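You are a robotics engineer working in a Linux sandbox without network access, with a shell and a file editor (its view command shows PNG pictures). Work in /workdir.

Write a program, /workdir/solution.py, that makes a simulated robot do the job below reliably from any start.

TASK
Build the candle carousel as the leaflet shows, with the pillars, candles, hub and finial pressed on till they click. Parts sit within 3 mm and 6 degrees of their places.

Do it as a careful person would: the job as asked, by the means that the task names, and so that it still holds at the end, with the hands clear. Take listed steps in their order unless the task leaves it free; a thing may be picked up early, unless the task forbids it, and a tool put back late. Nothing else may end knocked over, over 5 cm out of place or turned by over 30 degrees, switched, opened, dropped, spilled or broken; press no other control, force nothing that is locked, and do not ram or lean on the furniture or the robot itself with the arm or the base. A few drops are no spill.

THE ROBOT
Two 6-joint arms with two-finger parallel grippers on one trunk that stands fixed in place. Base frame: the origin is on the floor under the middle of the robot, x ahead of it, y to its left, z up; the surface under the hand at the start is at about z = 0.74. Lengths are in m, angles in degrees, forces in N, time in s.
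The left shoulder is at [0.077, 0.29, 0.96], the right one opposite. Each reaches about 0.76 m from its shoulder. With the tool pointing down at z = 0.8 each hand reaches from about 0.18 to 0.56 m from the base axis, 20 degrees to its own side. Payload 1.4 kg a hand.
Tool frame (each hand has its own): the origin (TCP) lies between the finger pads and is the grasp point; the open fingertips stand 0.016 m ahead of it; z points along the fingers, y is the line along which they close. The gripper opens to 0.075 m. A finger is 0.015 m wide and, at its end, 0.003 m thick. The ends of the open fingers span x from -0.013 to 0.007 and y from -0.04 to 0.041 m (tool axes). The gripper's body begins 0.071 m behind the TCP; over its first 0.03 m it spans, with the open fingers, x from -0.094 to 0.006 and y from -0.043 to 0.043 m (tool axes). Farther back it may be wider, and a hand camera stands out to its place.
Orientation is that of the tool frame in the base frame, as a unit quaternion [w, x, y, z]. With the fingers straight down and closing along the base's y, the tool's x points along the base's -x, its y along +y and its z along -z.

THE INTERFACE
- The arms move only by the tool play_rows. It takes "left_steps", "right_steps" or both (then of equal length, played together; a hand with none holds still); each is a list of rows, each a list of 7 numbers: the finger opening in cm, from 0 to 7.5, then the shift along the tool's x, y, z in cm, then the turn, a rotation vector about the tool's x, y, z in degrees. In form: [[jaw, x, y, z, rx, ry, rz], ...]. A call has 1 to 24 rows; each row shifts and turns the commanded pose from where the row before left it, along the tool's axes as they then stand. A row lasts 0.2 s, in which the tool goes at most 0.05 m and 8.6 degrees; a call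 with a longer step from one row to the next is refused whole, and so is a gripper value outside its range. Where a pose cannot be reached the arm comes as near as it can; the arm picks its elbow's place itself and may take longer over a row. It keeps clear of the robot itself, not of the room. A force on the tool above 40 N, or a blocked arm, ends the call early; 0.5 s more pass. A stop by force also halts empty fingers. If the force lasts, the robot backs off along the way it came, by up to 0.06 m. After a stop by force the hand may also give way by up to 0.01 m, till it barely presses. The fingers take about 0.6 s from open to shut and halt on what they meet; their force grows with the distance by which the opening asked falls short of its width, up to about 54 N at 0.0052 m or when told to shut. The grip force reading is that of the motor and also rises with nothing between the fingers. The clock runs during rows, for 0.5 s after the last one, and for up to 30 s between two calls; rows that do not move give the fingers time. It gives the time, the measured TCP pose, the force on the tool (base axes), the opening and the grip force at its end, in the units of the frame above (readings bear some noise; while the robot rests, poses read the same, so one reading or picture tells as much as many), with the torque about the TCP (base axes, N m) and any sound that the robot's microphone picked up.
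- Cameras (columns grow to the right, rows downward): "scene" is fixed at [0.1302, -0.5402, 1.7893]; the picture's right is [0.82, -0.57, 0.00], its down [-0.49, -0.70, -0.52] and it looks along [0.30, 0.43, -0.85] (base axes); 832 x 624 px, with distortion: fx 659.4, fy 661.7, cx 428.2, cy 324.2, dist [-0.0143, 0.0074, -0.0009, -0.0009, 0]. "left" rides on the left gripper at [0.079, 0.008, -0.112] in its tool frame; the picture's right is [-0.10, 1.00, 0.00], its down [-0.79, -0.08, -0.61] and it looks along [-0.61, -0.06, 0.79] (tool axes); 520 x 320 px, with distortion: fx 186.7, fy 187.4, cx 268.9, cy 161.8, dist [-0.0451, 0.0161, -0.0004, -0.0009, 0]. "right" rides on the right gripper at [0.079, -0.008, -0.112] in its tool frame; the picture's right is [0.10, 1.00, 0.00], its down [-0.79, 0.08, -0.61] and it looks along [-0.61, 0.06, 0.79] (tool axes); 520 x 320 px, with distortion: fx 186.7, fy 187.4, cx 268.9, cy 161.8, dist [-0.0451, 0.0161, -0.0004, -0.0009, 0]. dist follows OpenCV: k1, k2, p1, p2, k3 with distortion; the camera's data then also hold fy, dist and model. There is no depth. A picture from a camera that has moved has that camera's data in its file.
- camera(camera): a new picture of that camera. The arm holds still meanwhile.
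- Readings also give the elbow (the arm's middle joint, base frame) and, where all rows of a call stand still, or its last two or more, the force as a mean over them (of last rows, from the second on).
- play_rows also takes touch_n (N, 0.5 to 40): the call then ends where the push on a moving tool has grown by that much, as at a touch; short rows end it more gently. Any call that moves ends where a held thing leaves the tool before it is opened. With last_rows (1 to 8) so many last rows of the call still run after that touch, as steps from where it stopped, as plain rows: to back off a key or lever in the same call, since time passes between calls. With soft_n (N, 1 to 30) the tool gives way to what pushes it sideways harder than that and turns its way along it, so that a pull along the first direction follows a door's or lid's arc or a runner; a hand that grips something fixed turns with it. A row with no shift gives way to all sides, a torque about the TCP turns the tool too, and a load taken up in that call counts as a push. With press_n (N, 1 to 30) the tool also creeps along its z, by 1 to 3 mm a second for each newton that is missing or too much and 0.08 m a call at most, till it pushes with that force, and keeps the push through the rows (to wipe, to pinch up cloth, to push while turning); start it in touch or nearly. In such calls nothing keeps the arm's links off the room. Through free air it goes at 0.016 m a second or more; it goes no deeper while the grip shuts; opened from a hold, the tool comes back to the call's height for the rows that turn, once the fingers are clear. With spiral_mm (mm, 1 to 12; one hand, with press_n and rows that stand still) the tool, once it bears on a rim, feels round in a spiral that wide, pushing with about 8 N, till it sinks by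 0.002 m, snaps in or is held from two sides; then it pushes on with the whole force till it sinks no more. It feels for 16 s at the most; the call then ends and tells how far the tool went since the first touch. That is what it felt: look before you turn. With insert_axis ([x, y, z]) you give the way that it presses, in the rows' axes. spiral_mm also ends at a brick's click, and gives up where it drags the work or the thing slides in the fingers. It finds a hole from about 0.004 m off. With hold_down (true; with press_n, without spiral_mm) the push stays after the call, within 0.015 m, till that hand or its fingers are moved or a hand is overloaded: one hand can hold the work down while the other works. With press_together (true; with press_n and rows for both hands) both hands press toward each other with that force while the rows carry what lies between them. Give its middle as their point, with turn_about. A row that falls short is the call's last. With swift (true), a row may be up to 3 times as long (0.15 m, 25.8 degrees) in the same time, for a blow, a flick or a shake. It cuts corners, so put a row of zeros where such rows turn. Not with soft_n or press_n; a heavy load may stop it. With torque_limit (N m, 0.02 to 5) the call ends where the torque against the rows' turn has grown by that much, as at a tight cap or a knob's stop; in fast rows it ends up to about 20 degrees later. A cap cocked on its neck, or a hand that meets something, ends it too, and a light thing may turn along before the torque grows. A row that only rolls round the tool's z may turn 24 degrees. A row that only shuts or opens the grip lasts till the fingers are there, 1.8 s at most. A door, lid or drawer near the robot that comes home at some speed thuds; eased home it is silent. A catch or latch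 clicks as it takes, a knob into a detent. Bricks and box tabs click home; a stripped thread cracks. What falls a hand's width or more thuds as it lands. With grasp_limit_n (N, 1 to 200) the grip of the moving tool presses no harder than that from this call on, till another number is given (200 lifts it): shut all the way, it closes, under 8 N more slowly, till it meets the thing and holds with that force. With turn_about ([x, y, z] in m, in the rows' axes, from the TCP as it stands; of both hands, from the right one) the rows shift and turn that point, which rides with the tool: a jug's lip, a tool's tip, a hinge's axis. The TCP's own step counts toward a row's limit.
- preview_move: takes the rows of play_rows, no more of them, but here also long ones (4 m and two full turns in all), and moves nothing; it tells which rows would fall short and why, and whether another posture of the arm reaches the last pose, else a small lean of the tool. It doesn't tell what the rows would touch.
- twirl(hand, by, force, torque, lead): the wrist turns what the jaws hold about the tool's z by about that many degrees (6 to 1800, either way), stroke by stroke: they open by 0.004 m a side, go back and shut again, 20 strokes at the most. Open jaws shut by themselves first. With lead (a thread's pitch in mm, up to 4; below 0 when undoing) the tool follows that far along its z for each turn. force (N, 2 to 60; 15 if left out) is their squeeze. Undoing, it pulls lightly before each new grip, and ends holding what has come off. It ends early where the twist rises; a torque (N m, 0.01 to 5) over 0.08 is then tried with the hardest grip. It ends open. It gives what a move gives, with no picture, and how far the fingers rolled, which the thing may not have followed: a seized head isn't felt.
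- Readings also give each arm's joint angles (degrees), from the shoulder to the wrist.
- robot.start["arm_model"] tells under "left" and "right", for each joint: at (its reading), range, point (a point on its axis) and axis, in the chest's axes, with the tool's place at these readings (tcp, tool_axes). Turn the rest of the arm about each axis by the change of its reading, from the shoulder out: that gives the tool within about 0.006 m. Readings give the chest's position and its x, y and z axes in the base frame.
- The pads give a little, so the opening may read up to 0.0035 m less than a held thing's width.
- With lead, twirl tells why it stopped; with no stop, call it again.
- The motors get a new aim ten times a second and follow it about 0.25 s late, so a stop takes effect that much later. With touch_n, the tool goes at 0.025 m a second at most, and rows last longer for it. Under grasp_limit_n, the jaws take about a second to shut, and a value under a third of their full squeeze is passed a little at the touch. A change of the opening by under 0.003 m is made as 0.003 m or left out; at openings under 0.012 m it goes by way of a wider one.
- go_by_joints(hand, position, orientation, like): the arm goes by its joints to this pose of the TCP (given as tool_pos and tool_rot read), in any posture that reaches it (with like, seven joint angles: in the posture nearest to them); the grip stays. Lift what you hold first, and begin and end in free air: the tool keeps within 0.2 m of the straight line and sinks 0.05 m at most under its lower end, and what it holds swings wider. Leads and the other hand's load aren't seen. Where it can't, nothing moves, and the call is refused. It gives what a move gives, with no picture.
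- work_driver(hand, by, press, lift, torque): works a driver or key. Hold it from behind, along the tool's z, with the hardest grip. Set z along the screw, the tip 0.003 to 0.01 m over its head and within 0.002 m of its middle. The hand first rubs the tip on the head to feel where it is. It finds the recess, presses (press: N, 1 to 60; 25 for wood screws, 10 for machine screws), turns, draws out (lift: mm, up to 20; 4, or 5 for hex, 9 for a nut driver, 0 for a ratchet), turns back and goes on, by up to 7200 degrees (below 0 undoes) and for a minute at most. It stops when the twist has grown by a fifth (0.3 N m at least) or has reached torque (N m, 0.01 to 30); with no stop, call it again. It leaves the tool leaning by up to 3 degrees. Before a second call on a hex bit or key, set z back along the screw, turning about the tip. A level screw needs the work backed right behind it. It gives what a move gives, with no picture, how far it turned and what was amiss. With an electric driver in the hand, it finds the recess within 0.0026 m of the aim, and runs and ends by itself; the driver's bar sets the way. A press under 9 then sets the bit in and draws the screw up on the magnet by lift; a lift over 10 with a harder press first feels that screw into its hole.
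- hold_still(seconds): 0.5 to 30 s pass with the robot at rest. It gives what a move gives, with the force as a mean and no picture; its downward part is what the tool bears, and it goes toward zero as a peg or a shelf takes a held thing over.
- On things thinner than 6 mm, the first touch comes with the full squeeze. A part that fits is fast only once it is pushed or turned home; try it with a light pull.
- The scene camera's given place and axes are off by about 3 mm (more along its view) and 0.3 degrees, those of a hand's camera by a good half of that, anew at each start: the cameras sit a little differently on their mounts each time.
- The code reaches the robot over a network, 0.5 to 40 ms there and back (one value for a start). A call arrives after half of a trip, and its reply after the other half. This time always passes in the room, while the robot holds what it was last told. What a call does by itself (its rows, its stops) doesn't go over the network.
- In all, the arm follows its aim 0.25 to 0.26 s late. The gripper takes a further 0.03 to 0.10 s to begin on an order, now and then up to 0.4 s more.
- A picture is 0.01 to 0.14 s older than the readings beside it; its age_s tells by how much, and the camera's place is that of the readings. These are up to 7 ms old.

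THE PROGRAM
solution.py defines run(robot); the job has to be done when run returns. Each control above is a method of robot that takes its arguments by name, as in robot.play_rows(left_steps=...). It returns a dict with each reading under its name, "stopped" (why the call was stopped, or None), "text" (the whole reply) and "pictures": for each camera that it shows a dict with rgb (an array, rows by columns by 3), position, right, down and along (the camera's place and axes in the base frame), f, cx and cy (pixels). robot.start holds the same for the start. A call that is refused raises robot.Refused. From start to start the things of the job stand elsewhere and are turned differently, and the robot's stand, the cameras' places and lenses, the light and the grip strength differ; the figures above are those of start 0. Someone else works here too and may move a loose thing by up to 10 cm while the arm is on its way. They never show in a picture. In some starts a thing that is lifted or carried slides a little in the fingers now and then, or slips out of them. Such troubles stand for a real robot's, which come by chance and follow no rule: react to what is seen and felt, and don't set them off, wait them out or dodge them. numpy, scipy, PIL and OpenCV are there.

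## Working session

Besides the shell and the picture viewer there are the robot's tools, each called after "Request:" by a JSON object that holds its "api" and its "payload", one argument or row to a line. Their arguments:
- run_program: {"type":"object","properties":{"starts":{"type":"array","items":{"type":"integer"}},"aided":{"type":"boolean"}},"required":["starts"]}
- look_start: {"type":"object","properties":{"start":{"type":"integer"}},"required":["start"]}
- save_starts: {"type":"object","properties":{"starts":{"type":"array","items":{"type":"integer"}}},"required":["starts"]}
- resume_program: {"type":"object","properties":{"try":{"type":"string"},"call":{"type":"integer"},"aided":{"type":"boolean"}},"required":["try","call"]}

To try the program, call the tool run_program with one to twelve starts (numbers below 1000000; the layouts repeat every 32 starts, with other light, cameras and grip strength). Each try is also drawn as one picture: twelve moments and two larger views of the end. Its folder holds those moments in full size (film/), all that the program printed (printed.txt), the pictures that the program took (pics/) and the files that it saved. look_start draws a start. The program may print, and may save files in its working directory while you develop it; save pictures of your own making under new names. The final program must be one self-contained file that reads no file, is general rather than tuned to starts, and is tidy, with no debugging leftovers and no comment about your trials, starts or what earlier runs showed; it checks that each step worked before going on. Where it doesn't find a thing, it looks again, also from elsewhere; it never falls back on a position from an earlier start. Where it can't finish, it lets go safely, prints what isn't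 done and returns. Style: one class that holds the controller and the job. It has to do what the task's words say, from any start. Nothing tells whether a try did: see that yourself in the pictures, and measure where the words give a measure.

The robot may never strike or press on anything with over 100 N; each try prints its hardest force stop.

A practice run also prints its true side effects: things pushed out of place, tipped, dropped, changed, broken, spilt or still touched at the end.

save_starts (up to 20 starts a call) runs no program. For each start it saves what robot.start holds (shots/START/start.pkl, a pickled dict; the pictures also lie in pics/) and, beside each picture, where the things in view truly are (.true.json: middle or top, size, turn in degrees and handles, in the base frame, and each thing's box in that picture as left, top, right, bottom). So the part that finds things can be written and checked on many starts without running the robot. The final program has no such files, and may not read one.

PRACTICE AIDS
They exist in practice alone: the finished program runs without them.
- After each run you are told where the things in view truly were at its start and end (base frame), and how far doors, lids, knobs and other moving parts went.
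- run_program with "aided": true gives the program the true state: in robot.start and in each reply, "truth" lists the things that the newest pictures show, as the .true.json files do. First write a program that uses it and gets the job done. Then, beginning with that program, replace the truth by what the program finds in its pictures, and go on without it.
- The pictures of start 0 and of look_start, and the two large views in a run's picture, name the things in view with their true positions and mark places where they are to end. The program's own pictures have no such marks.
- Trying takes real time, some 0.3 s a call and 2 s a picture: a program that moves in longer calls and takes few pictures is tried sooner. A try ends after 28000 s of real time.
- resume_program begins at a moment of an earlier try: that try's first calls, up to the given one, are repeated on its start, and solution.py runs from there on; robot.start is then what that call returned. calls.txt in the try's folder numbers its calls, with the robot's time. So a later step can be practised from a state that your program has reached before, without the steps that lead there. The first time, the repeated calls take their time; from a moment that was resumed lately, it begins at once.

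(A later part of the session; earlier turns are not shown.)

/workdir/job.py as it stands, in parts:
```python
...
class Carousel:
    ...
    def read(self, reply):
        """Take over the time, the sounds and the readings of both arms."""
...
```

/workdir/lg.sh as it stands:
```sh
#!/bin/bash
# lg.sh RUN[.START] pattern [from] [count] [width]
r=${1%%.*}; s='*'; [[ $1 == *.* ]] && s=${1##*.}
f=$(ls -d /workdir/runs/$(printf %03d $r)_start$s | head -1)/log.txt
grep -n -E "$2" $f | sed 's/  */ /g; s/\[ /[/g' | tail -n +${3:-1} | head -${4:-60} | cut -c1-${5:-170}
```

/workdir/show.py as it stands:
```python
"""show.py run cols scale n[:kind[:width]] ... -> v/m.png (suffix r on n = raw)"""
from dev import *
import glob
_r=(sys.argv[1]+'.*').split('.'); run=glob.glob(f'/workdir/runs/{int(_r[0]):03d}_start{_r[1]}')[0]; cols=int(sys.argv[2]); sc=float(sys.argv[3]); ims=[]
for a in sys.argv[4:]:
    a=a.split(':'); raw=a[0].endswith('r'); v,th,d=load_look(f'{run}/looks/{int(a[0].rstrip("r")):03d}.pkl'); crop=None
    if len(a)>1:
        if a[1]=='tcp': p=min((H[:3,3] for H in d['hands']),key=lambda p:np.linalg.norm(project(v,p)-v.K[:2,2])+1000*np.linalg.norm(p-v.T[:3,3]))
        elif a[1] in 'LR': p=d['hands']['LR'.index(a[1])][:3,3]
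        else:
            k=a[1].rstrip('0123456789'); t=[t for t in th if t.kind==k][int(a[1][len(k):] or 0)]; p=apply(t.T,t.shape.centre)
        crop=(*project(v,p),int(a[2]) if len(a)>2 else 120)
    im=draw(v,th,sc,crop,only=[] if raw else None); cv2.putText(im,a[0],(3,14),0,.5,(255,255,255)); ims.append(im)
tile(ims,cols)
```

View /workdir/v/m.png

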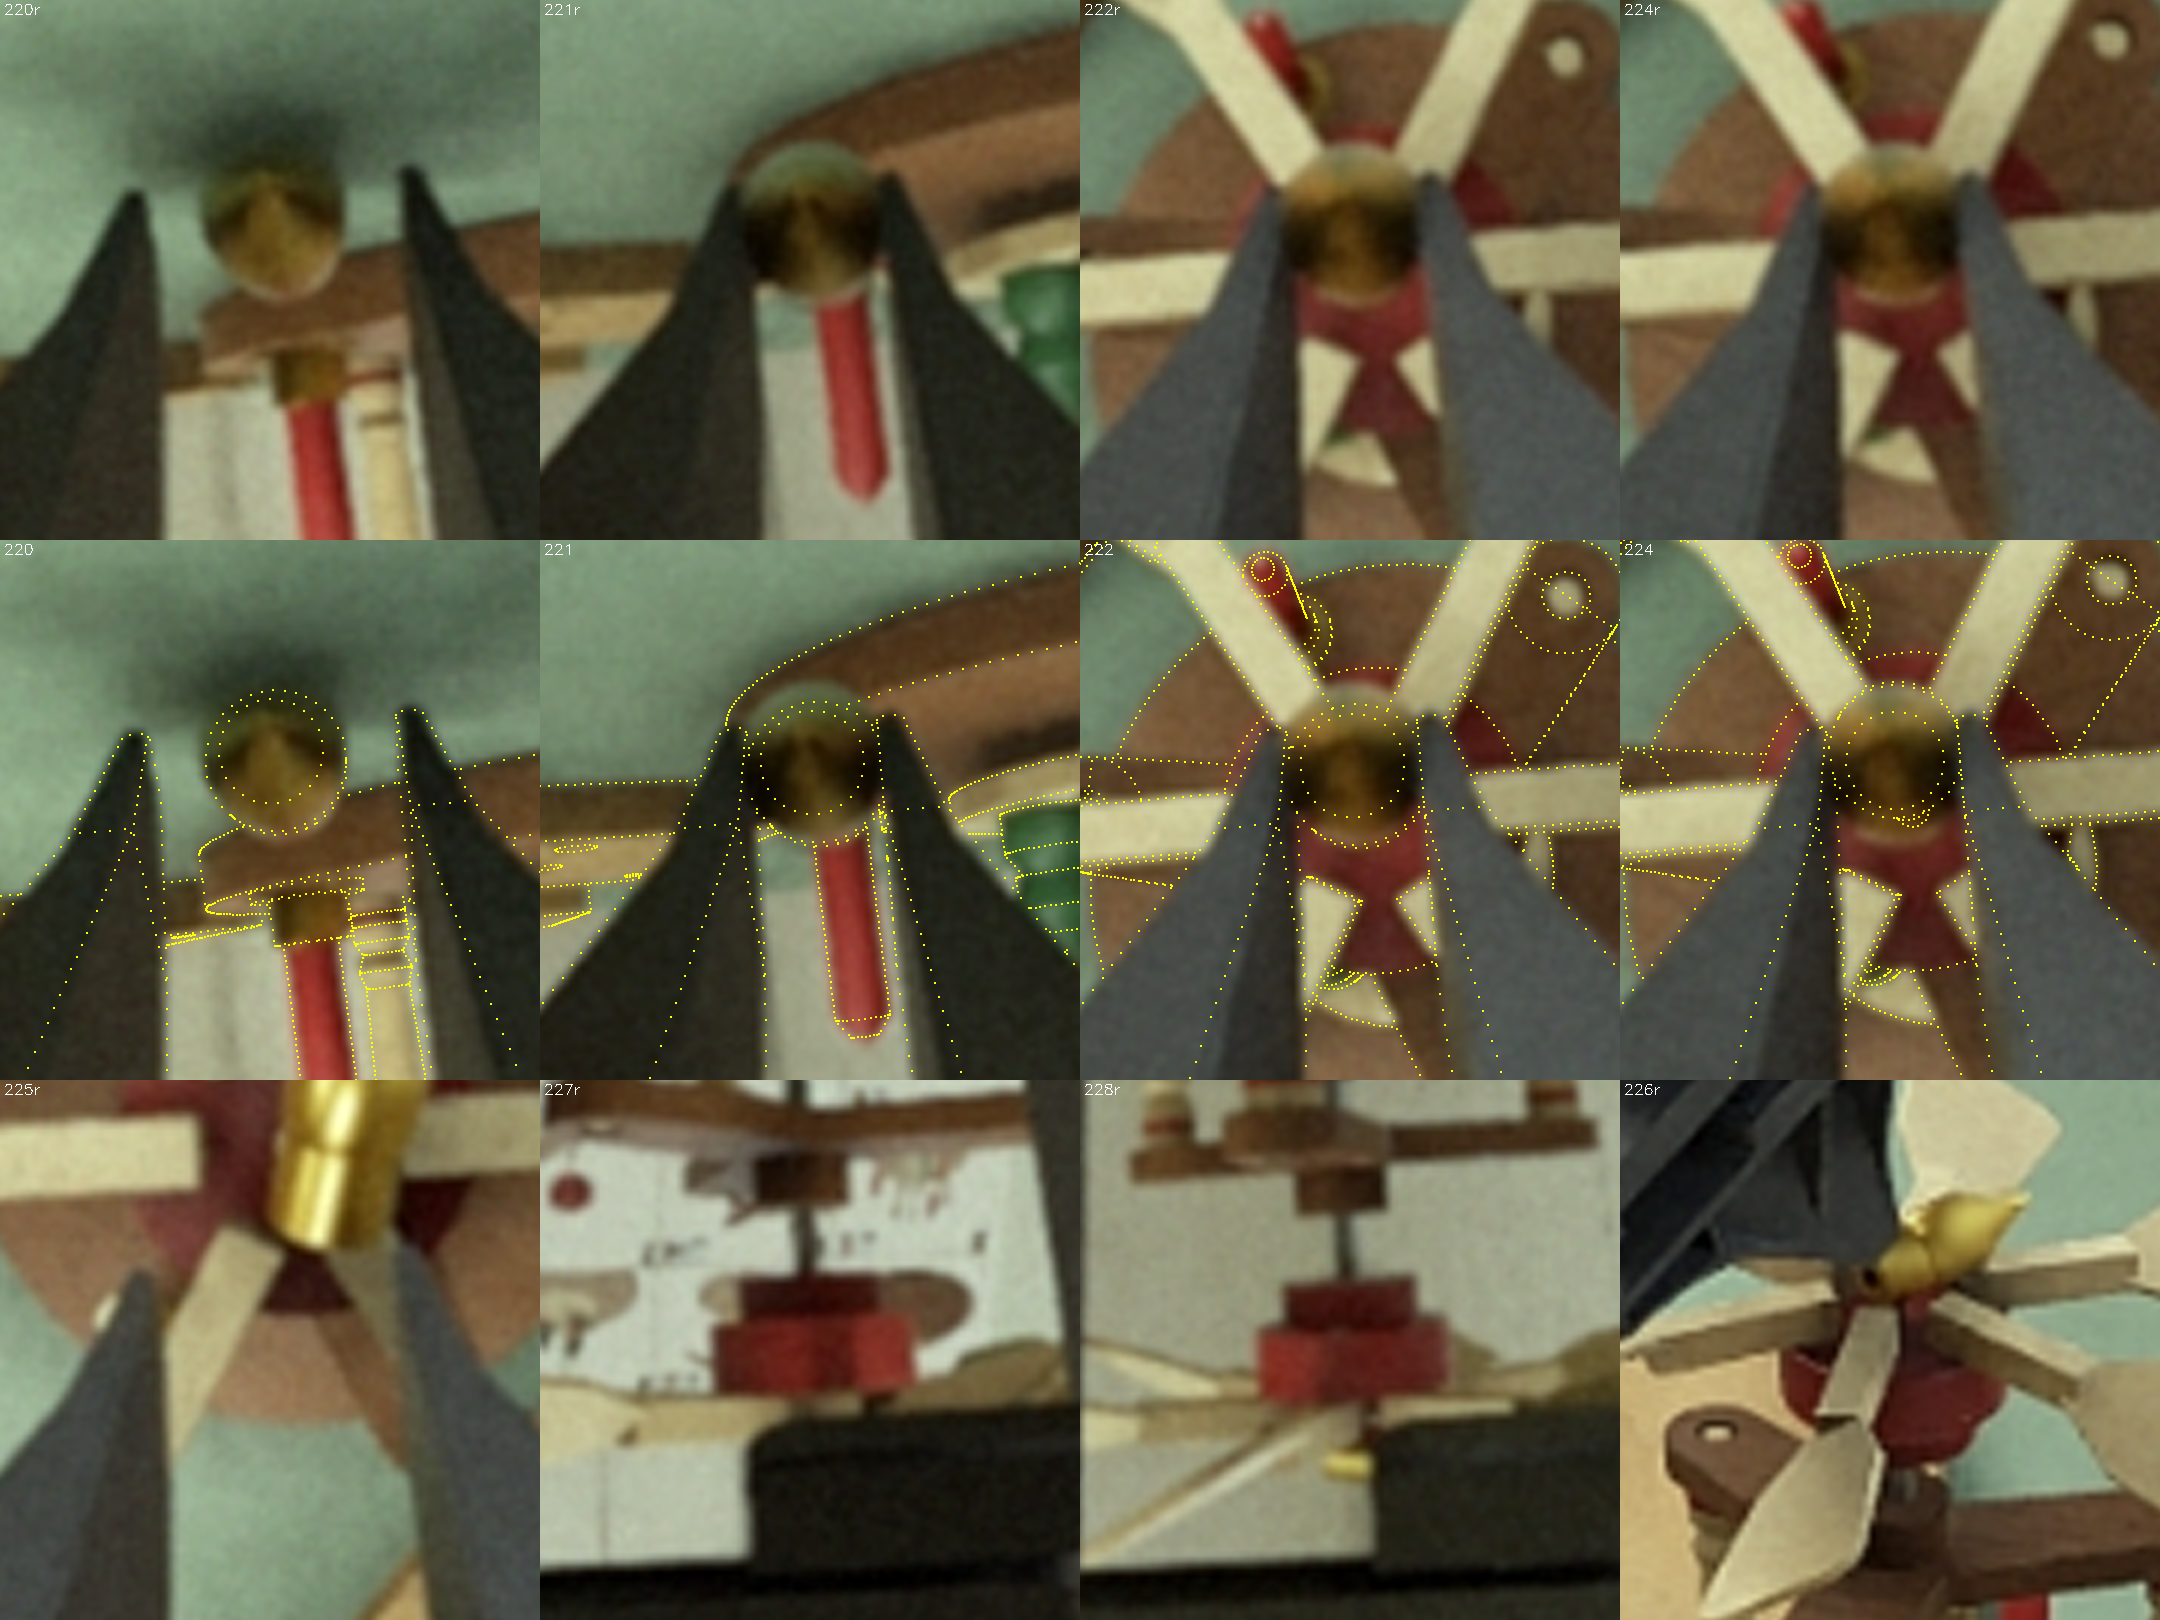

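```bash
cd /workdir; cat > t_x.py <<'EOF'
import glob,re
for f in sorted(glob.glob('/workdir/runs/0[6-7]*/log.txt')):
    L=open(f).read().split('\n'); kind=None; pushes=[]; mv=''
    for l in L:
        if ' MOVE ' in l: kind=l.split()[2]; pushes=[]; mv=l[l.find('grip'):]; n=0
        if 'REPRESS' in l: kind='re'+l.split()[2]; pushes=[]
        if ' push ' in l: pushes.append(re.sub(r'\s+',' ',l.split('push')[1]))
        if ' SLID [' in l: print(f[14:26],kind,'SLID',re.sub(r'\s+',' ',l.split('SLID')[1]),prev[-40:],re.sub(r'\s+',' ',mv) if kind=='finial' else '')
        if 'SLID?' in l: prev=l.split('SLID?')[1]
        if 'RELEASED' in l and kind in('pillar','candle','hub','finial') and pushes and pushes[-1].endswith(' 0') and float(pushes[-1].split()[0])>8:
            print(f[14:26],kind,'UNCLICKED',pushes,re.sub(r'\s+',' ',l.split('RELEASED')[1]))
EOF
python3 t_x.py | cut -c1-260 | grep -v "072_start238\|076_start282\|070_start212"; sed -n 25,85p src/e2_grips.py; grep -n "def sight\b" -A50 src/g_find.py | head -0; sed -n 1,85p src/g_find.py
```

```text
062_start101 vane SLID  [ 2.5 1.2 -13.1] [-5.7 -7.5 -1.2]  7 0.56/14 0.86/20 
062_start2/l vane SLID  [-3.9 -0.7 -0.3] [-2.8 -6.6 4.8]  6 0.33/13 0.47/19 
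062_start203 finial SLID  [ 8.9 0.7 -7.4] [-0.8 18. 1.5]  10 0.67/13 1.01/22 grip [ 0. 0. 20.] [-1. 0. 0.2] [0. 1. 0.]
062_start203 finial SLID  [-12. -0. 12.] [ 0.1 -0.7 0.1]  10 0.53/16 0.74/18 grip [ 0. 0. 20.] [-0.6 0. -0.8] [0. 1. 0.]
062_start203 finial UNCLICKED [' 14 [ 0.3 -0.4 -0.7] 0', ' 18 [-0.1 -0.4 -1.5] 0', ' 22 [-0.3 -1.5 -0.8] 0', ' 26 [-2. -2.6 -0. ] 0']  finial 0.06/37 [ 0. -0. 0.2] tilt 0.1
062_start206 vane SLID  [-0.4 -0.1 -2.5] [-0.4 4.1 1. ]  5 0.06/5 0.55/59 
064_start208 hub SLID  [10.9 0.6 12. ] [-2.2 -1.3 -1.1]  23 0.18/28 0.91/125 
064_start217 yoke SLID  [-0.9 -0.1 0.1] [-4.5 -0.4 -4.4] 36/126 1.04/319 0.00/0 0.90/281 1.02/313 
064_start224 vane SLID  [-1.8 -1. -0.3] [11.1 4.9 -8.4]  7 0.06/9 0.86/85 
064_start225 turntable SLID  [13.1 -0.3 11.2] [35.2 -2.1 30.1]  53 0.25/59 0.80/186 
064_start225 tree SLID  [4. 0.4 1.3] [ -1.1 -18.3 -2.1]  9 0.25/11 0.76/38 
064_start227 vane SLID  [-3.9 0.4 -1.4] [-0.6 -3.2 0.5]  10 0.72/22 0.80/22 
069_start245 vane SLID  [ -4.4 -1.8 -14.5] [ 4.1 1.1 -2.2]  8 0.18/9 0.75/22 
069_start245 tree SLID  [ 8.7 1.3 -4.6] [-8.4 34. 2.1]  15 0.22/14 0.72/82 
070_start211 finial UNCLICKED [' 14.0 [-1.4 2.2 0.7] 0', ' 18.0 [-0.3 0.2 0.5] 0', ' 22.0 [-0.4 -0.4 -0.4] 0', ' 23.6 [-1.2 0.8 -1.8] 0']  finial 0.83/21 [0. 0.1 1.2] tilt 0.3
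070_start218 finial UNCLICKED [' 14 [-0.2 2.1 1. ] 0', ' 18 [-0.4 1.1 0.1] 0', ' 22 [0.9 3.3 0. ] 0', ' 26 [-0.1 3.1 -0.1] 0']  finial 0.50/29 [-0. -0. 4.2] tilt 0.0
070_start220 finial UNCLICKED [' 14 [ 1.1 -0. 1.9] 0', ' 18 [-0.1 1.4 0.6] 0', ' 22 [ 0. 0.8 -0.3] 0', ' 26 [-0.5 0.2 -1. ] 0']  finial 0.49/20 [ 0.1 -0. -0.4] tilt 0.5
070_start222 vane SLID  [14.7 1.3 -0.2] [ -3.3 -17. 0.7]  5 0.40/8 0.50/24 
070_start223 hub SLID  [5.1 0.4 5. ] [ 1.3 -0.6 2.9]  28 0.35/50 0.80/147 
071_start220 finial UNCLICKED [' 14 [-0.2 1.1 -0. ] 0', ' 18 [-0.2 2.2 -0.4] 0', ' 22 [ 0.1 1. -1. ] 0', ' 26 [ 0.6 0.5 -0.5] 0']  finial 0.76/31 [-0. 0.1 3.1] tilt 0.5
071_start222 yoke SLID  [15.3 -0.1 14.6] [ 7.3 -1. 3.4] 0/0 0.00/0 0.00/0 0.00/0 0.00/0 0.83/272 
072_start241 vane SLID  [-2.8 0.4 -6.1] [ 0.3 -0. 1.9]  20 0.36/21 0.81/34 
072_start249 hub SLID  [ 7.3 -0.1 7.5] [-0.2 -0.1 -1.5]  17 0.21/29 0.77/143 
072_start251 None SLID  [ 9.1 -0.5 -1.4] [-2. 4.3 1.6]  42 0.71/63 0.79/75 
072_start256 vane SLID  [-6.1 9.8 -0.8] [-22.1 3.8 12.6]  28 0.19/28 0.64/46 
072_start256 vane SLID  [-2.3 0.4 -3.7] [ 0.2 4.9 -0.3]  33 0.81/60 1.02/104 
074_start267 finial SLID  [ 19.2 1.2 -25.3] [ 0.9 -53.8 -1. ]  9 0.58/11 0.89/22 grip [ 0. 0. 20.] [-1. 0. 0.2] [0. 1. 0.]
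074_start269 turntable SLID  [31.5 0.7 31.8] [ 13.9 19. -40.2]  13 0.14/18 1.02/181 
076_start278 vane SLID  [-1.5 -6.2 3. ] [ 1.2 -1.1 -5. ]  55 0.66/56 1.11/103 
078_start297 vane SLID  [7. 0. 1.6] [-0.5 0.9 2.3]  59 0.93/83 0.92/81 
078_start300 vane SLID  [ 3. -1.1 -8.8] [ 1.2 -1.5 -0.1]  29 0.52/53 0.72/77 
078_start313 finial SLID  [ 3.2 -1.2 13.4] [ 1.6 17.1 0.9]  5 0.34/8 0.63/19 grip [ 0. 0. 20.] [-0.6 0. -0.8] [0. 1. 0.]
078_start313 finial UNCLICKED [' 14 [ 0.5 -1.4 6.1] 0', ' 18 [ 0.2 -1.6 -0.1] 0', ' 22 [ 2.7 -0.5 0.1] 0', ' 26 [ -5.4 -7.7 -12.7] 0']  finial 0.02/35 [ 0. -0. -9.3] tilt 0.0
078_start314 yoke SLID  [ 9.5 -10.5 0.1] [-0.1 -1.3 -8.4] 0.05/16 0.04/16 0.08/22 0.14/51 0.66/216 
078_start314 yoke SLID  [-17.1 -37.8 -10.8] [ 2.4 -5.8 26.1] 0/0 0.00/0 0.00/0 0.00/0 0.00/0 0.76/117 
078_start314 yoke SLID  [ 0.7 5.6 12.1] [-2.5 6.1 0.6] 2/2 0.28/25 0.05/5 0.05/5 0.03/2 0.44/43 
078_start314 yoke SLID  [-15.3 -24.8 -1. ] [-3. -2.4 20.3] 04/7 0.05/8 0.04/6 0.00/0 0.00/0 0.45/44 
    opening: float = None


def grips_at(point, width, depth, cost=0.0, heading=0.0, roll=0.0):
    """Grips at all pitches on a point (mm) that lies `depth` ahead of the TCP."""
    point = np.array(point) * MM
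    holds = pose(point, about(X, roll) @ hand_axes(heading, PITCHES)) @ pose((2 * MM, 0, -depth * MM))
    return [Grip(hold, point, width * MM, cost, roll != 0) for hold in holds]


def vane_grips():
    grips = []
    for heading in (0, math.pi):
        for x, depth, cost in ((8, 9, 0), (8, 12, 0.3), (24, 9, 0.3), (24, 12, 0.6), (34, 13, 1.5)):
            square = grips_at((x, 0, 5.4), 9.8, depth, cost, heading)[6:21]
            grips += square
            for side in (-1, 1) if depth > 9 else ():
                rolling = grips_at((x, 0, 5.4), 9.8, depth, cost + 0.8, heading, side * 15 * DEG)[6:21]
                grips += [replace(grip, becomes=other) for grip, other in zip(rolling, square)]
                grips += grips_at((x, 0, 5.4), 13.8, depth, cost + 0.8, heading, side * 30 * DEG)[6:21]
    return grips


def yoke_grips():
    grips = [grip for heading in ALL_ROUND[:8] for grip in grips_at((0, 0, 19), 27.4, 9, 0, heading)]
    grips += [grip for turn in (-90, 90) for grip in grips_at((0, 45, 7), 29.6, 11, 0.8, turn * DEG)]
    return grips + [grip for heading in ALL_ROUND for grip in grips_at((0, 73, 6), 28, 12, 3, heading)[7:20]]


GRIPS = {
    "turntable": (grips_at((0, 0, 100), 14.2, 3) + grips_at((0, 0, 123), 16.2, 3, 0.1)
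                  + grips_at((0, 0, 165), 7.4, 3, 0.6)),
    "tree": grips_at((0, 0, 24), 24, 7) + grips_at((0, 0, 37), 22, 7, 0.3) + grips_at((0, 0, 22), 24, 11.5, 0.6),
    "pillar": (grips_at((0, 0, 85), 15.8, 3) + grips_at((0, 0, 110), 16.5, 3, 0.3) + grips_at((0, 0, 78), 16.4, 12, 1)
               + grips_at((0, 0, 132), 17.8, 3, 3)[13:21]),
    "candle": grips_at((0, 0, 45), 13.8, 3) + grips_at((0, 0, 57), 13.8, 6, 0.3) + grips_at((0, 0, 45), 13.8, 13, 1),
    "yoke": yoke_grips(),
    "hub": grips_at((0, 0, 20), 56, 7),
    "vane": vane_grips(),
    "finial": (grips_at((0, 0, 21), 18.6, 7) + grips_at((0, 0, 21), 18.6, 10.5, 0.2)
               + grips_at((0, 0, 20), 18.6, 13, 0.8)),
}
JAWS = {kind: min(max(grip.width for grip in grips if not grip.askew) + JAW_PLAY, WIDE)
        for kind, grips in GRIPS.items()}


@functools.cache
def grip_table(kind):
    """For each grip on a kind of part: its penalty, and the index of the grip that it becomes."""
    index = {grip: k for k, grip in enumerate(GRIPS[kind])}
    return np.array([grip.cost for grip in index]), np.array([index[grip.becomes or grip] for grip in index])


def long_axis(kind, T):
    return T[:3, 0 if kind == "vane" else 2]


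def pinch(part, tool, point, opening):
    """The grip of a tool astride a point of a part. Shutting, the jaws turn a lying part square to themselves."""
    across, hold = np.cross(Z, long_axis(part.kind, part.T)), inv(part.T) @ tool
    turn = wrap(math.atan2(tool[1, 1], tool[0, 1]) - math.atan2(across[1], across[0]), math.pi)
    # ------------------------------------------------------------ finding things

    def note(self, *a): pass

    def measure_table(self, view):
        """Widen the table's known bounds to where the picture shows its top."""
        x, y = np.mgrid[0.1:1.1:0.005, -0.8:0.95:0.005]
        grid = np.stack([x, y, np.full_like(x, TABLE_Z)], -1)
        pixels = project(view, grid)
        green = (sample(SHARES[colour_codes(view), TABLE], pixels) > 0.95) & in_picture(view, pixels)
        inner = grid[green & (green.sum(0) > 20) & (green.sum(1) > 20)[:, None]][:, :2]
        self.table = np.array([np.vstack([self.table[:1], inner]).min(0), np.vstack([self.table[1:], inner]).max(0)])
        return view

    def perches(self, kind):
        """Whether things of this kind may lie on top of others."""
        return kind in PERCHING or kind in self.fallen

    def suppose(self, thing, T, holder=None):
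        """Take a loose thing to be about there: in a holder, on the bare table, or perched on something."""
        if holder is not None:
            if holder.shape is None:
                return self.assume(thing, T, holder, 2.5 * IN_HAND, apply(inv(T), holder.T[:3, 3]))
            return self.assume(thing, T, holder, spread(0.5, 2, 0.3, 5), TIPS.get(thing.kind, np.zeros(3)))
        standing = thing.kind == "tree" and tilt_of(T) < 20 * DEG
        T = self.stood(thing, T) if standing else T
        if self.perches(thing.kind) and self.gaps(thing, T).min() < 6 * MM:
            return self.assume(thing, T, None, spread(6, 8, 0.5 if standing else 5))
        flat = thing.kind in FLAT and tilt_of(T) < DEG
        self.assume(thing, T, None, spread(6, 0, 0, 8) if flat else spread(6, 1.5, 0.5, 8))

    def stood(self, thing, T):
        """The pose of an upright thing once it is set down on what lies under its foot."""
        above = T[:3, 3] + 15 * MM * Z
        (drop,), *_ = cast([(other.shape, other.T) for other in self.things if other is not thing], above, -Z[None])
        return raised(T, 15 * MM - min(drop, above[2] - TABLE_Z))

    def gaps(self, thing, T):
        """How far points of a thing in this pose are from the other things."""
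        points = apply(T, SURFACES[thing.kind][0])
        return np.min([np.ones(len(points))] + [
            distance(other.shape, apply(inv(other.T), points)) for other in self.things if other is not thing
            and np.linalg.norm(other.T[:3, 3] - T[:3, 3]) < 2 * (other.shape.radius + thing.shape.radius)], 0)

    def topples(self, thing, T):
        """Whether nothing would keep a thing in this pose."""
        points = apply(T, SURFACES[thing.kind][0])
        borne = points[np.minimum(points[:, 2] - TABLE_Z, self.gaps(thing, T)) < 8 * MM] - apply(T, thing.shape.centre)
        return not len(borne) or (borne @ about(Z, ALL_ROUND)[:, 0].T).max(0).min() < -10 * MM

    def sight(self, canvas, T, holder, size):
        """Fit the probe to the picture from this pose on, and tell how well a patch of that size bears it out."""
        probe = self.probe
        self.suppose(probe, T, holder)
        share, count = agreement(self.fit(canvas.view, [probe], [probe], (4, 3, 2, 1.5))[0])
        (gain,), (seen,), (area,), hits = *colour_fit(canvas, probe.kind, probe.T[None]), share * count
        self.tried.append((probe.kind, share, count, gain / area, gain/max(seen,size,1), area, holder is not None, probe.T))
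        middle = apply(probe.T, probe.shape.centre)[:2]
        if (middle < self.table[0] - 20 * MM).any() or middle[1] > self.table[1, 1] + 20 * MM:
            return Sighting()
        if count < 12 or gain < (0.05 * seen if holder else max(0.25 * seen, 0.2 * area)):
            return Sighting()
        share += 0.6 * max(gain / max(area, size) - 0.45, 0)
        if holder is None:
            share *= (1 - 2 * (self.gaps(probe, probe.T) < -2.5 * MM).mean()) * (1 - 0.3 * self.topples(probe, probe.T))
        return Sighting(max(share, 0) ** 2 * gain, share, probe.T, holder, size, hits)

    def best_sighting(self, canvas, poses, holder, size):
        """The best that can be made of some guessed poses."""
        kind, best, tried = self.probe.kind, Sighting(), []
        gains, _, areas = colour_fit(canvas, kind, np.array(poses))
        for k in np.argsort(-gains):
            poor = gains[k] < max((0.05 if holder else 0.2) * areas[k], 0.7 * gains.max())
            if poor or len(tried) >= 10 or best.share > 1.05 and kind not in self.fallen:
                break
            if not any(alike(kind, poses[k], other) for other in tried):
                best = max(best, self.sight(canvas, poses[k], holder, size))
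                tried += [poses[k], self.probe.T]
        if best.share < 0.3:
            return best
        rivals = [best.T @ spin(turn * DEG) for turn in TURNS.get(kind, ())]
        if kind == "vane" and kind in self.fallen and holder is None and canvas.view.camera is not self.scene:
            rivals.append(turned_over(best.T))
        return max([best] + [self.sight(canvas, rival, holder, size) for rival in rivals])
```

```bash
cd /workdir; grep -n "^IN_HAND\|^SLIDE\|IN_HAND, \|SLIDE" src/e2_grips.py src/e_body.py; sed -n 440,470p runs/078_start314/log.txt | cut -c1-230; echo ...; sed -n 632,660p runs/078_start314/log.txt | cut -c1-330; grep -A22 "SLID \[ 19.2" runs/074_start267/log.txt | cut -c1-200
```

```text
src/e2_grips.py:169:IN_HAND = np.array([1 * MM, 0.4 * MM, 1 * MM, 1 * DEG, 2.5 * DEG, 1 * DEG])
src/e2_grips.py:170:SLIDE = np.array([9 * MM, 0, 9 * MM, 0, 20 * DEG, 0])
[781]    load 0.71/321
[781] LOOK 122 scene moved [ 0. -0.  0. -0.  0.  0.] 1.43s yoke 0.44/116
[787] LOOK 123 right moved [ 0.  -0.  -0.2  0.  -0.  -0. ] 0.62s 
[787]    RELEASED yoke 0.79/331 [ 1.6 -0.3  0. ] tilt 0.0

[787] CHECKPOINT c532 call 532 real 777 robot 383
[787]    STEP yoke
[787] LOOK 124 scene moved [ 0. -0.  0.  0.  0.  0.] 0.75s yoke 0.51/95
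[787]    DOUBT yoke 0.51/95 0.10 0.95 [ 424.4 -409.2  740. ]
[787]    MOVE yoke right cost 10.7 from [ 424.4 -409.2  740. ] to ('table', array([ 415.5, -397. ,  740. ])) grip [-63.2 -36.5   5. ] [-0.  0. -1.] askew turns 0.075 [0.2 1.  0. ]
[821] LOOK 125 right moved [-0.5 -0.1  0.3 -0.1 -0.1 -0.1] 0.83s 
[821]    confirm yoke 0.85/310 True [ 0.  -0.3  0. ] [ 0.  0. -0.]
[823] LOOK 126 right moved [-0.3 -0.2  0.3  0.1 -0.   0.1] 0.44s fing 0.43/102
[828]    gentle 29.7
[830]    shut 26.7 0.0 [-1.7  1.8  4.8]
[832] LOOK 127 right moved [ 0.1  0.2 -0.1 -0.   0.   0. ] 0.16s yoke 0.03/213
[832]    load 0.03/213
[832]    SLID? 6 0.00/0 0.00/0 0.00/0 0.00/0 0.00/0 0.25/28
[832] LOOK 128 scene moved [ 0. -0.  0.  0.  0.  0.] 0.89s bloc 0.41/81 yoke 0.09/88
[832]    load 0.09/88
[832]    SLID? 8 0.00/0 0.00/0 0.00/0 0.13/12 0.00/0 0.30/22
[838]    TROUBLE the jaws do not seem to hold the yoke

[838] CHECKPOINT c549 call 549 real 882 robot 399
[838]    STEP yoke
[838] LOOK 129 scene moved [ 0. -0.  0.  0.  0.  0.] 1.29s bloc 0.31/100
[838]    SIGHT yoke 0.83 new [ 405.4 -439.5  739.8] False 
[838]    DOUBT block 0.31/100 0.14 1.00 [ 458.7 -271.   740. ]
[838]    MOVE yoke right cost 10.9 from [ 405.4 -439.5  739.8] to ('table', array([ 425.6, -409.4,  740. ])) grip [-63.2 -36.5   5. ] [ 0.  0. -1.] askew turns 0.075 [-0.  1.  0.]
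[871] LOOK 130 right moved [-0.2  1.4 -0.5  0.1  0.1  0.2] 0.49s 
[871]    DOUBT yoke 0.73/282 0.66 0.77 [ 405.5 -439.6  739.8]
...
[1143]    push 2.5 [-0.4 -1.3  0.1] 0
[1145] LOOK 173 left moved [ 0.2 -0.8  0.6 -0.  -0.1 -0.2] 0.36s 
[1145]    RELEASED vane 0.83/41 [0.4 0.1 0.4] tilt 2.0

[1145] CHECKPOINT c726 call 726 real 1275 robot 539
[1145]    STEP vane
[1145] LOOK 174 scene moved [ 0.  0.  0. -0.  0. -0.] 0.57s pill 0.49/61
[1145]    POKE vane -30 cost 0.8
[1152] LOOK 175 left moved [-0.2 -1.6  0.1  0.1 -0.1 -0.2] 0.38s fing 0.16/82 fing 0.22/60
[1159]    pick turntable [ 0.  0.  0. -0.  0.  3.] 0 40 81
[1159] LOOK 176 left moved [ 0.8  0.7  0.9 -0.1 -0.1 -0.1] 0.31s yoke 0.55/49 fing 0.13/82 fing 0.27/60

[1159] CHECKPOINT c737 call 737 real 1284 robot 546
[1159]    STEP vane
[1159] LOOK 177 scene moved [ 0.  0.  0. -0.  0. -0.] 0.59s pill 0.49/60
[1159]    MOVE vane left cost -0.3 from [391.1 312.9 764.8] to ('hub', array([575. ,  94.6, 959.4])) grip [24.   0.   5.4] [ 0.8  0.  -0.6]    [0. 1. 0.]
[1166] LOOK 178 left moved [-0.2 -0.8 -0.  -0.  -0.  -0.1] 0.55s 
[1166]    DOUBT vane 0.94/32 0.32 0.94 [391.2 313.  764.8]
[1166]    confirm vane 0.94/32 True [ 0.1  0.1 -0. ] [0.1 0.1 0. ]
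[1166] HELD UP stopped in row 6 (left hand): the force on the tool passed its limit at 40 N (the readings are from after the stop); the commanded pose is now the measured one stops so far: 1, the hardest at 40 N | stopped in row 6 (left hand): the force on the tool passed its limit at 40 N (the readings are from after the stop);
[1166]    TROUBLE the left arm was stopped

[1166] CHECKPOINT c743 call 743 real 1290 robot 550
[1166]    STEP vane
[1166] LOOK 179 scene moved [ 0.  0.  0. -0.  0. -0.] 0.54s pill 0.53/62
[1166]    MOVE vane left cost 2.7 from [391.2 313.  764.8] to ('hub', array([575. ,  94.2, 959.4])) grip [24.   0.   5.4] [ 0.8  0.  -0.6]    [0. 1. 0.]
[1173] LOOK 180 left moved [ 0.3 -0.3  0.1  0.  -0.1 -0. ] 0.60s 
[1173]    DOUBT vane 0.90/36 0.38 0.95 [391.2 313.1 764.8]
[1173]    SIGHT vane 0.75 was 0.90 [391.5 313.7 763.8] True [ 0.3  0.6 -1. ]
[1221]    SLID [ 19.2   1.2 -25.3] [  0.9 -53.8  -1. ]
[1229] LOOK 211 left moved [ 0.  0. -0. -0.  0.  0.] 0.07s fini 0.74/38
[1229]    load 0.74/38
[1229] LOOK 212 scene moved [ 0.  0.  0. -0.  0. -0.] 0.49s 
[1235] LOOK 213 left moved [-0.1  0.3  0.5  0.   0.1 -0.1] 0.22s fini 0.16/64
[1235]    RELEASED finial 0.16/64 [-3.1  2.8 -0.6] tilt 0.3
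[1235]    SIGHT finial 0.84 new [597.6 457.7 748.5] False 

[1235] CHECKPOINT c914 call 914 real 1314 robot 791
[1235]    STEP finial
[1235] LOOK 214 scene moved [ 0.  0.  0. -0.  0. -0.] 0.57s 
[1235]    DOUBT tray 0.56/254 0.31 1.00 [362.8 294.2 740.5]
[1235]    MOVE finial left cost 10.4 from [598.3 457.8 748.6] to ('table', array([279.5, 522.6, 747.8])) grip [ 0.  0. 20.] [-0.9  0.  -0.5]    [0. 1. 0.]
[1244] LOOK 215 left moved [ 0.8 -1.4  0.  -0.2 -0.1 -0.2] 0.24s leaf 0.22/49
[1244]    DOUBT leaflet 0.22/49 0.00 0.00 [697.2  15.9 744.5]
[1244]    DOUBT finial 0.97/44 0.68 1.00 [598.5 459.1 748.8]
[1244]    SIGHT finial 1.08 was 0.97 [597.9 459.4 748.6] False [-0.6  0.2 -0.2]
[1244]    confirm finial 0.97/44 True [0.2 1.3 0.1] [ 0.7 -0.8  1.3]
[1246] LOOK 216 left moved [ 0.4 -0.5 -0.1 -0.   0.  -0. ] 0.13s fini 0.48/48
[1250]    shut 17.5 18.6 [0.7 0.9 1. ]
[1252] LOOK 217 left moved [ 0.  0. -0.  0.  0.  0.] 0.13s fini 0.68/33
[1252]    load 0.68/33
[1256] LOOK 218 left moved [-0.  -0.2 -0.1  0.   0.1 -0.1] 0.25s fini 0.62/32
```

```bash
cd /workdir; export OMP_NUM_THREADS=1; grep -h "HELD UP" runs/078_start314/log.txt | sed 's/.*measured one//' ; ./lg.sh 78.314 'MOVE yoke|yoke.*TROUBLE|TROUBLE.*yoke|RELEASED yoke|SIGHT yoke|SIGHT block' 0 40 200; sed -n 660,690p runs/078_start314/log.txt | cut -c1-200;  python3 show.py 78.314 3 1 178 179r 180 124r 126r 127r
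```

```text
 [ 391.6 -350.1  769.1] [0.1, -0.3, 0.5]
 [399.9 312.5 778.2] [-0.4, 1.0, 0.5]
8:[0] SIGHT yoke 1.20 new [630.7 -226.3 740. ] False 
46:[53] SIGHT block 0.81 new [458.6 -270.5 740. ] False 
401:[665] MOVE yoke right cost 15.0 from [631.3 -227.2 739.5] to ('table', array([557.3, -442.8, 740. ])) grip [0. 0. 19.] [0. 0.8 -0.6] [-1. 0. 0.]
419:[729] RELEASED yoke 0.84/373 [-2.3 0.4 -0. ] tilt 0.0
427:[729] MOVE yoke right cost 11.0 from [558.4 -441.8 740. ] to ('table', array([425.6, -409.4, 740. ])) grip [63.2 -36.5 5. ] [-0. -0. -1.] askew turns 0.075 [-0. 1. -0.]
443:[787] RELEASED yoke 0.79/331 [1.6 -0.3 0. ] tilt 0.0
449:[787] MOVE yoke right cost 10.7 from [424.4 -409.2 740. ] to ('table', array([415.5, -397. , 740. ])) grip [-63.2 -36.5 5. ] [-0. 0. -1.] askew turns 0.075 [0.2 1. 0. ]
461:[838] TROUBLE the jaws do not seem to hold the yoke
466:[838] SIGHT yoke 0.83 new [405.4 -439.5 739.8] False 
468:[838] MOVE yoke right cost 10.9 from [405.4 -439.5 739.8] to ('table', array([425.6, -409.4, 740. ])) grip [-63.2 -36.5 5. ] [0. 0. -1.] askew turns 0.075 [-0. 1. 0.]
497:[898] RELEASED yoke 0.79/179 [1.3 -0.9 -0. ] tilt 0.0
505:[898] MOVE yoke right cost 10.7 from [423.8 -408. 740. ] to ('table', array([453. , -394.5, 740. ])) grip [-63.2 -36.5 5. ] [0. 0. -1.] askew turns 0.075 [-0.1 1. 0. ]
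509:[932] SIGHT yoke 1.01 was 0.84 [423.7 -407.9 740.3] False [-0.1 0.2 0.3]
526:[951] RELEASED yoke 0.80/186 [-0.3 0.6 -0. ] tilt 0.0
533:[951] MOVE yoke right cost 10.8 from [453.4 -393.9 740. ] to ('table', array([434., -437., 740.])) grip [-63.2 -36.5 5. ] [0. 0. -1.] askew turns 0.075 [0.2 1. 0. ]
537:[987] SIGHT yoke 0.99 was 0.82 [453.1 -393.7 740.5] False [-0.2 0.2 0.5]
543:[996] TROUBLE the yoke slipped out
548:[996] SIGHT yoke 0.91 new [449.5 -440.8 740. ] False 
550:[996] MOVE yoke right cost 7.2 from [449.5 -440.8 740. ] to ('base', array([557. , 95.5, 887.2])) grip [0. 0. 19.] [0.8 0. -0.6] [0. 1. 0.]
555:[1012] SIGHT yoke 0.97 was 0.83 [449.8 -440.6 739.7] False [0.4 0.3 -0.3]
580:[1048] RELEASED yoke 0.71/370 [-0.1 -0.4 -0.3] tilt 0.4
[1173]    SIGHT vane 0.75 was 0.90 [391.5 313.7 763.8] True [ 0.3  0.6 -1. ]
[1173]    confirm vane 0.90/36 True [-0.   0.1 -0. ] [-0. -0. -0.]
[1176] LOOK 181 left moved [-0.9  1.  -0.2 -0.1  0.   0.1] 0.54s tree 0.52/19 vane 0.40/35
[1179]    shut 9.0 9.8 [ 0.3 -0.  -0.5]
[1185] LOOK 182 left moved [0.1 0.3 0.1 0.  0.  0.1] 0.44s vane 0.53/31
[1185]    DRAWN tray 0.83/491
[1190] LOOK 183 left moved [ 0.5  0.4 -0.4 -0.   0.   0. ] 0.26s vane 0.66/38
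[1190]    load 0.66/38
[1190] LOOK 184 scene moved [ 0. -0.  0.  0.  0.  0.] 0.91s pill 0.55/64 pill 0.54/62 vane 0.55/78
[1192] LOOK 185 left moved [-0.2 -0.9  0.6 -0.1 -0.  -0.2] 0.21s vane 0.72/40
[1192]    load 0.72/40
[1199]    down 10 -0.3,0.3,1.8/0.0 0.0,-0.1,-0.1/0.0 0.9,-0.3,-1.5/0.0 1.1,-0.2,-1.7/0.0 1.3,-0.6,-1.9/0.4 -1.5,0.4,-9.7/0.9
[1199]    home [-1.4  0.4  2.3] [ 0.3  0.6 -0.2] soft 7.7
[1201]    push 2.5 [-0.9 -0.6 -2.2] 0
[1203] LOOK 186 left moved [ 0.2  0.4 -0.3  0.  -0.2  0.1] 0.37s 
[1203]    RELEASED vane 0.88/47 [0.4 0.1 0.5] tilt 2.1

[1203] CHECKPOINT c775 call 775 real 1315 robot 569
[1203]    STEP vane
[1203] LOOK 187 scene moved [ 0. -0.  0.  0.  0.  0.] 0.83s 
[1203]    MOVE vane left cost 3.8 from [637.4 488.1 749.9] to ('hub', array([537.8,  93.6, 959.3])) grip [24.   0.   5.4] [-0.6  0.2 -0.7] askew turns  [-0.  -1.  -0.3]
[1210] LOOK 188 left moved [ 0.4  0.1 -0.1 -0.1 -0.1  0. ] 0.61s 
[1210]    DOUBT vane 0.89/150 0.97 1.00 [637.6 488.2 749.9]
[1210]    SIGHT vane 1.03 was 0.89 [633.5 485.4 757.8] False [-4.1 -2.9  7.9]
[1210]    confirm vane 0.89/150 True [-3.7 -3.2  8.8] [-137.2  113.5  -25.6]
[1210] WHY lowest -200.6 slack [-174.8 -188.5 -159.9] [-180.6 -194.4 -165.7] table [-73.6 -80.4 -64.5] [] [612.6 508.3 741.9] [0.29, -0.49, 0.82] [-0.58, -0.77, -0.25]
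[1210]    TROUBLE the vane lies otherwise than expected

[1210] CHECKPOINT c779 call 779 real 1321 robot 572
[1210]    STEP vane
[1210] LOOK 189 scene moved [ 0.  0.  0. -0.  0. -0.] 0.76s pill 0.53/61
```

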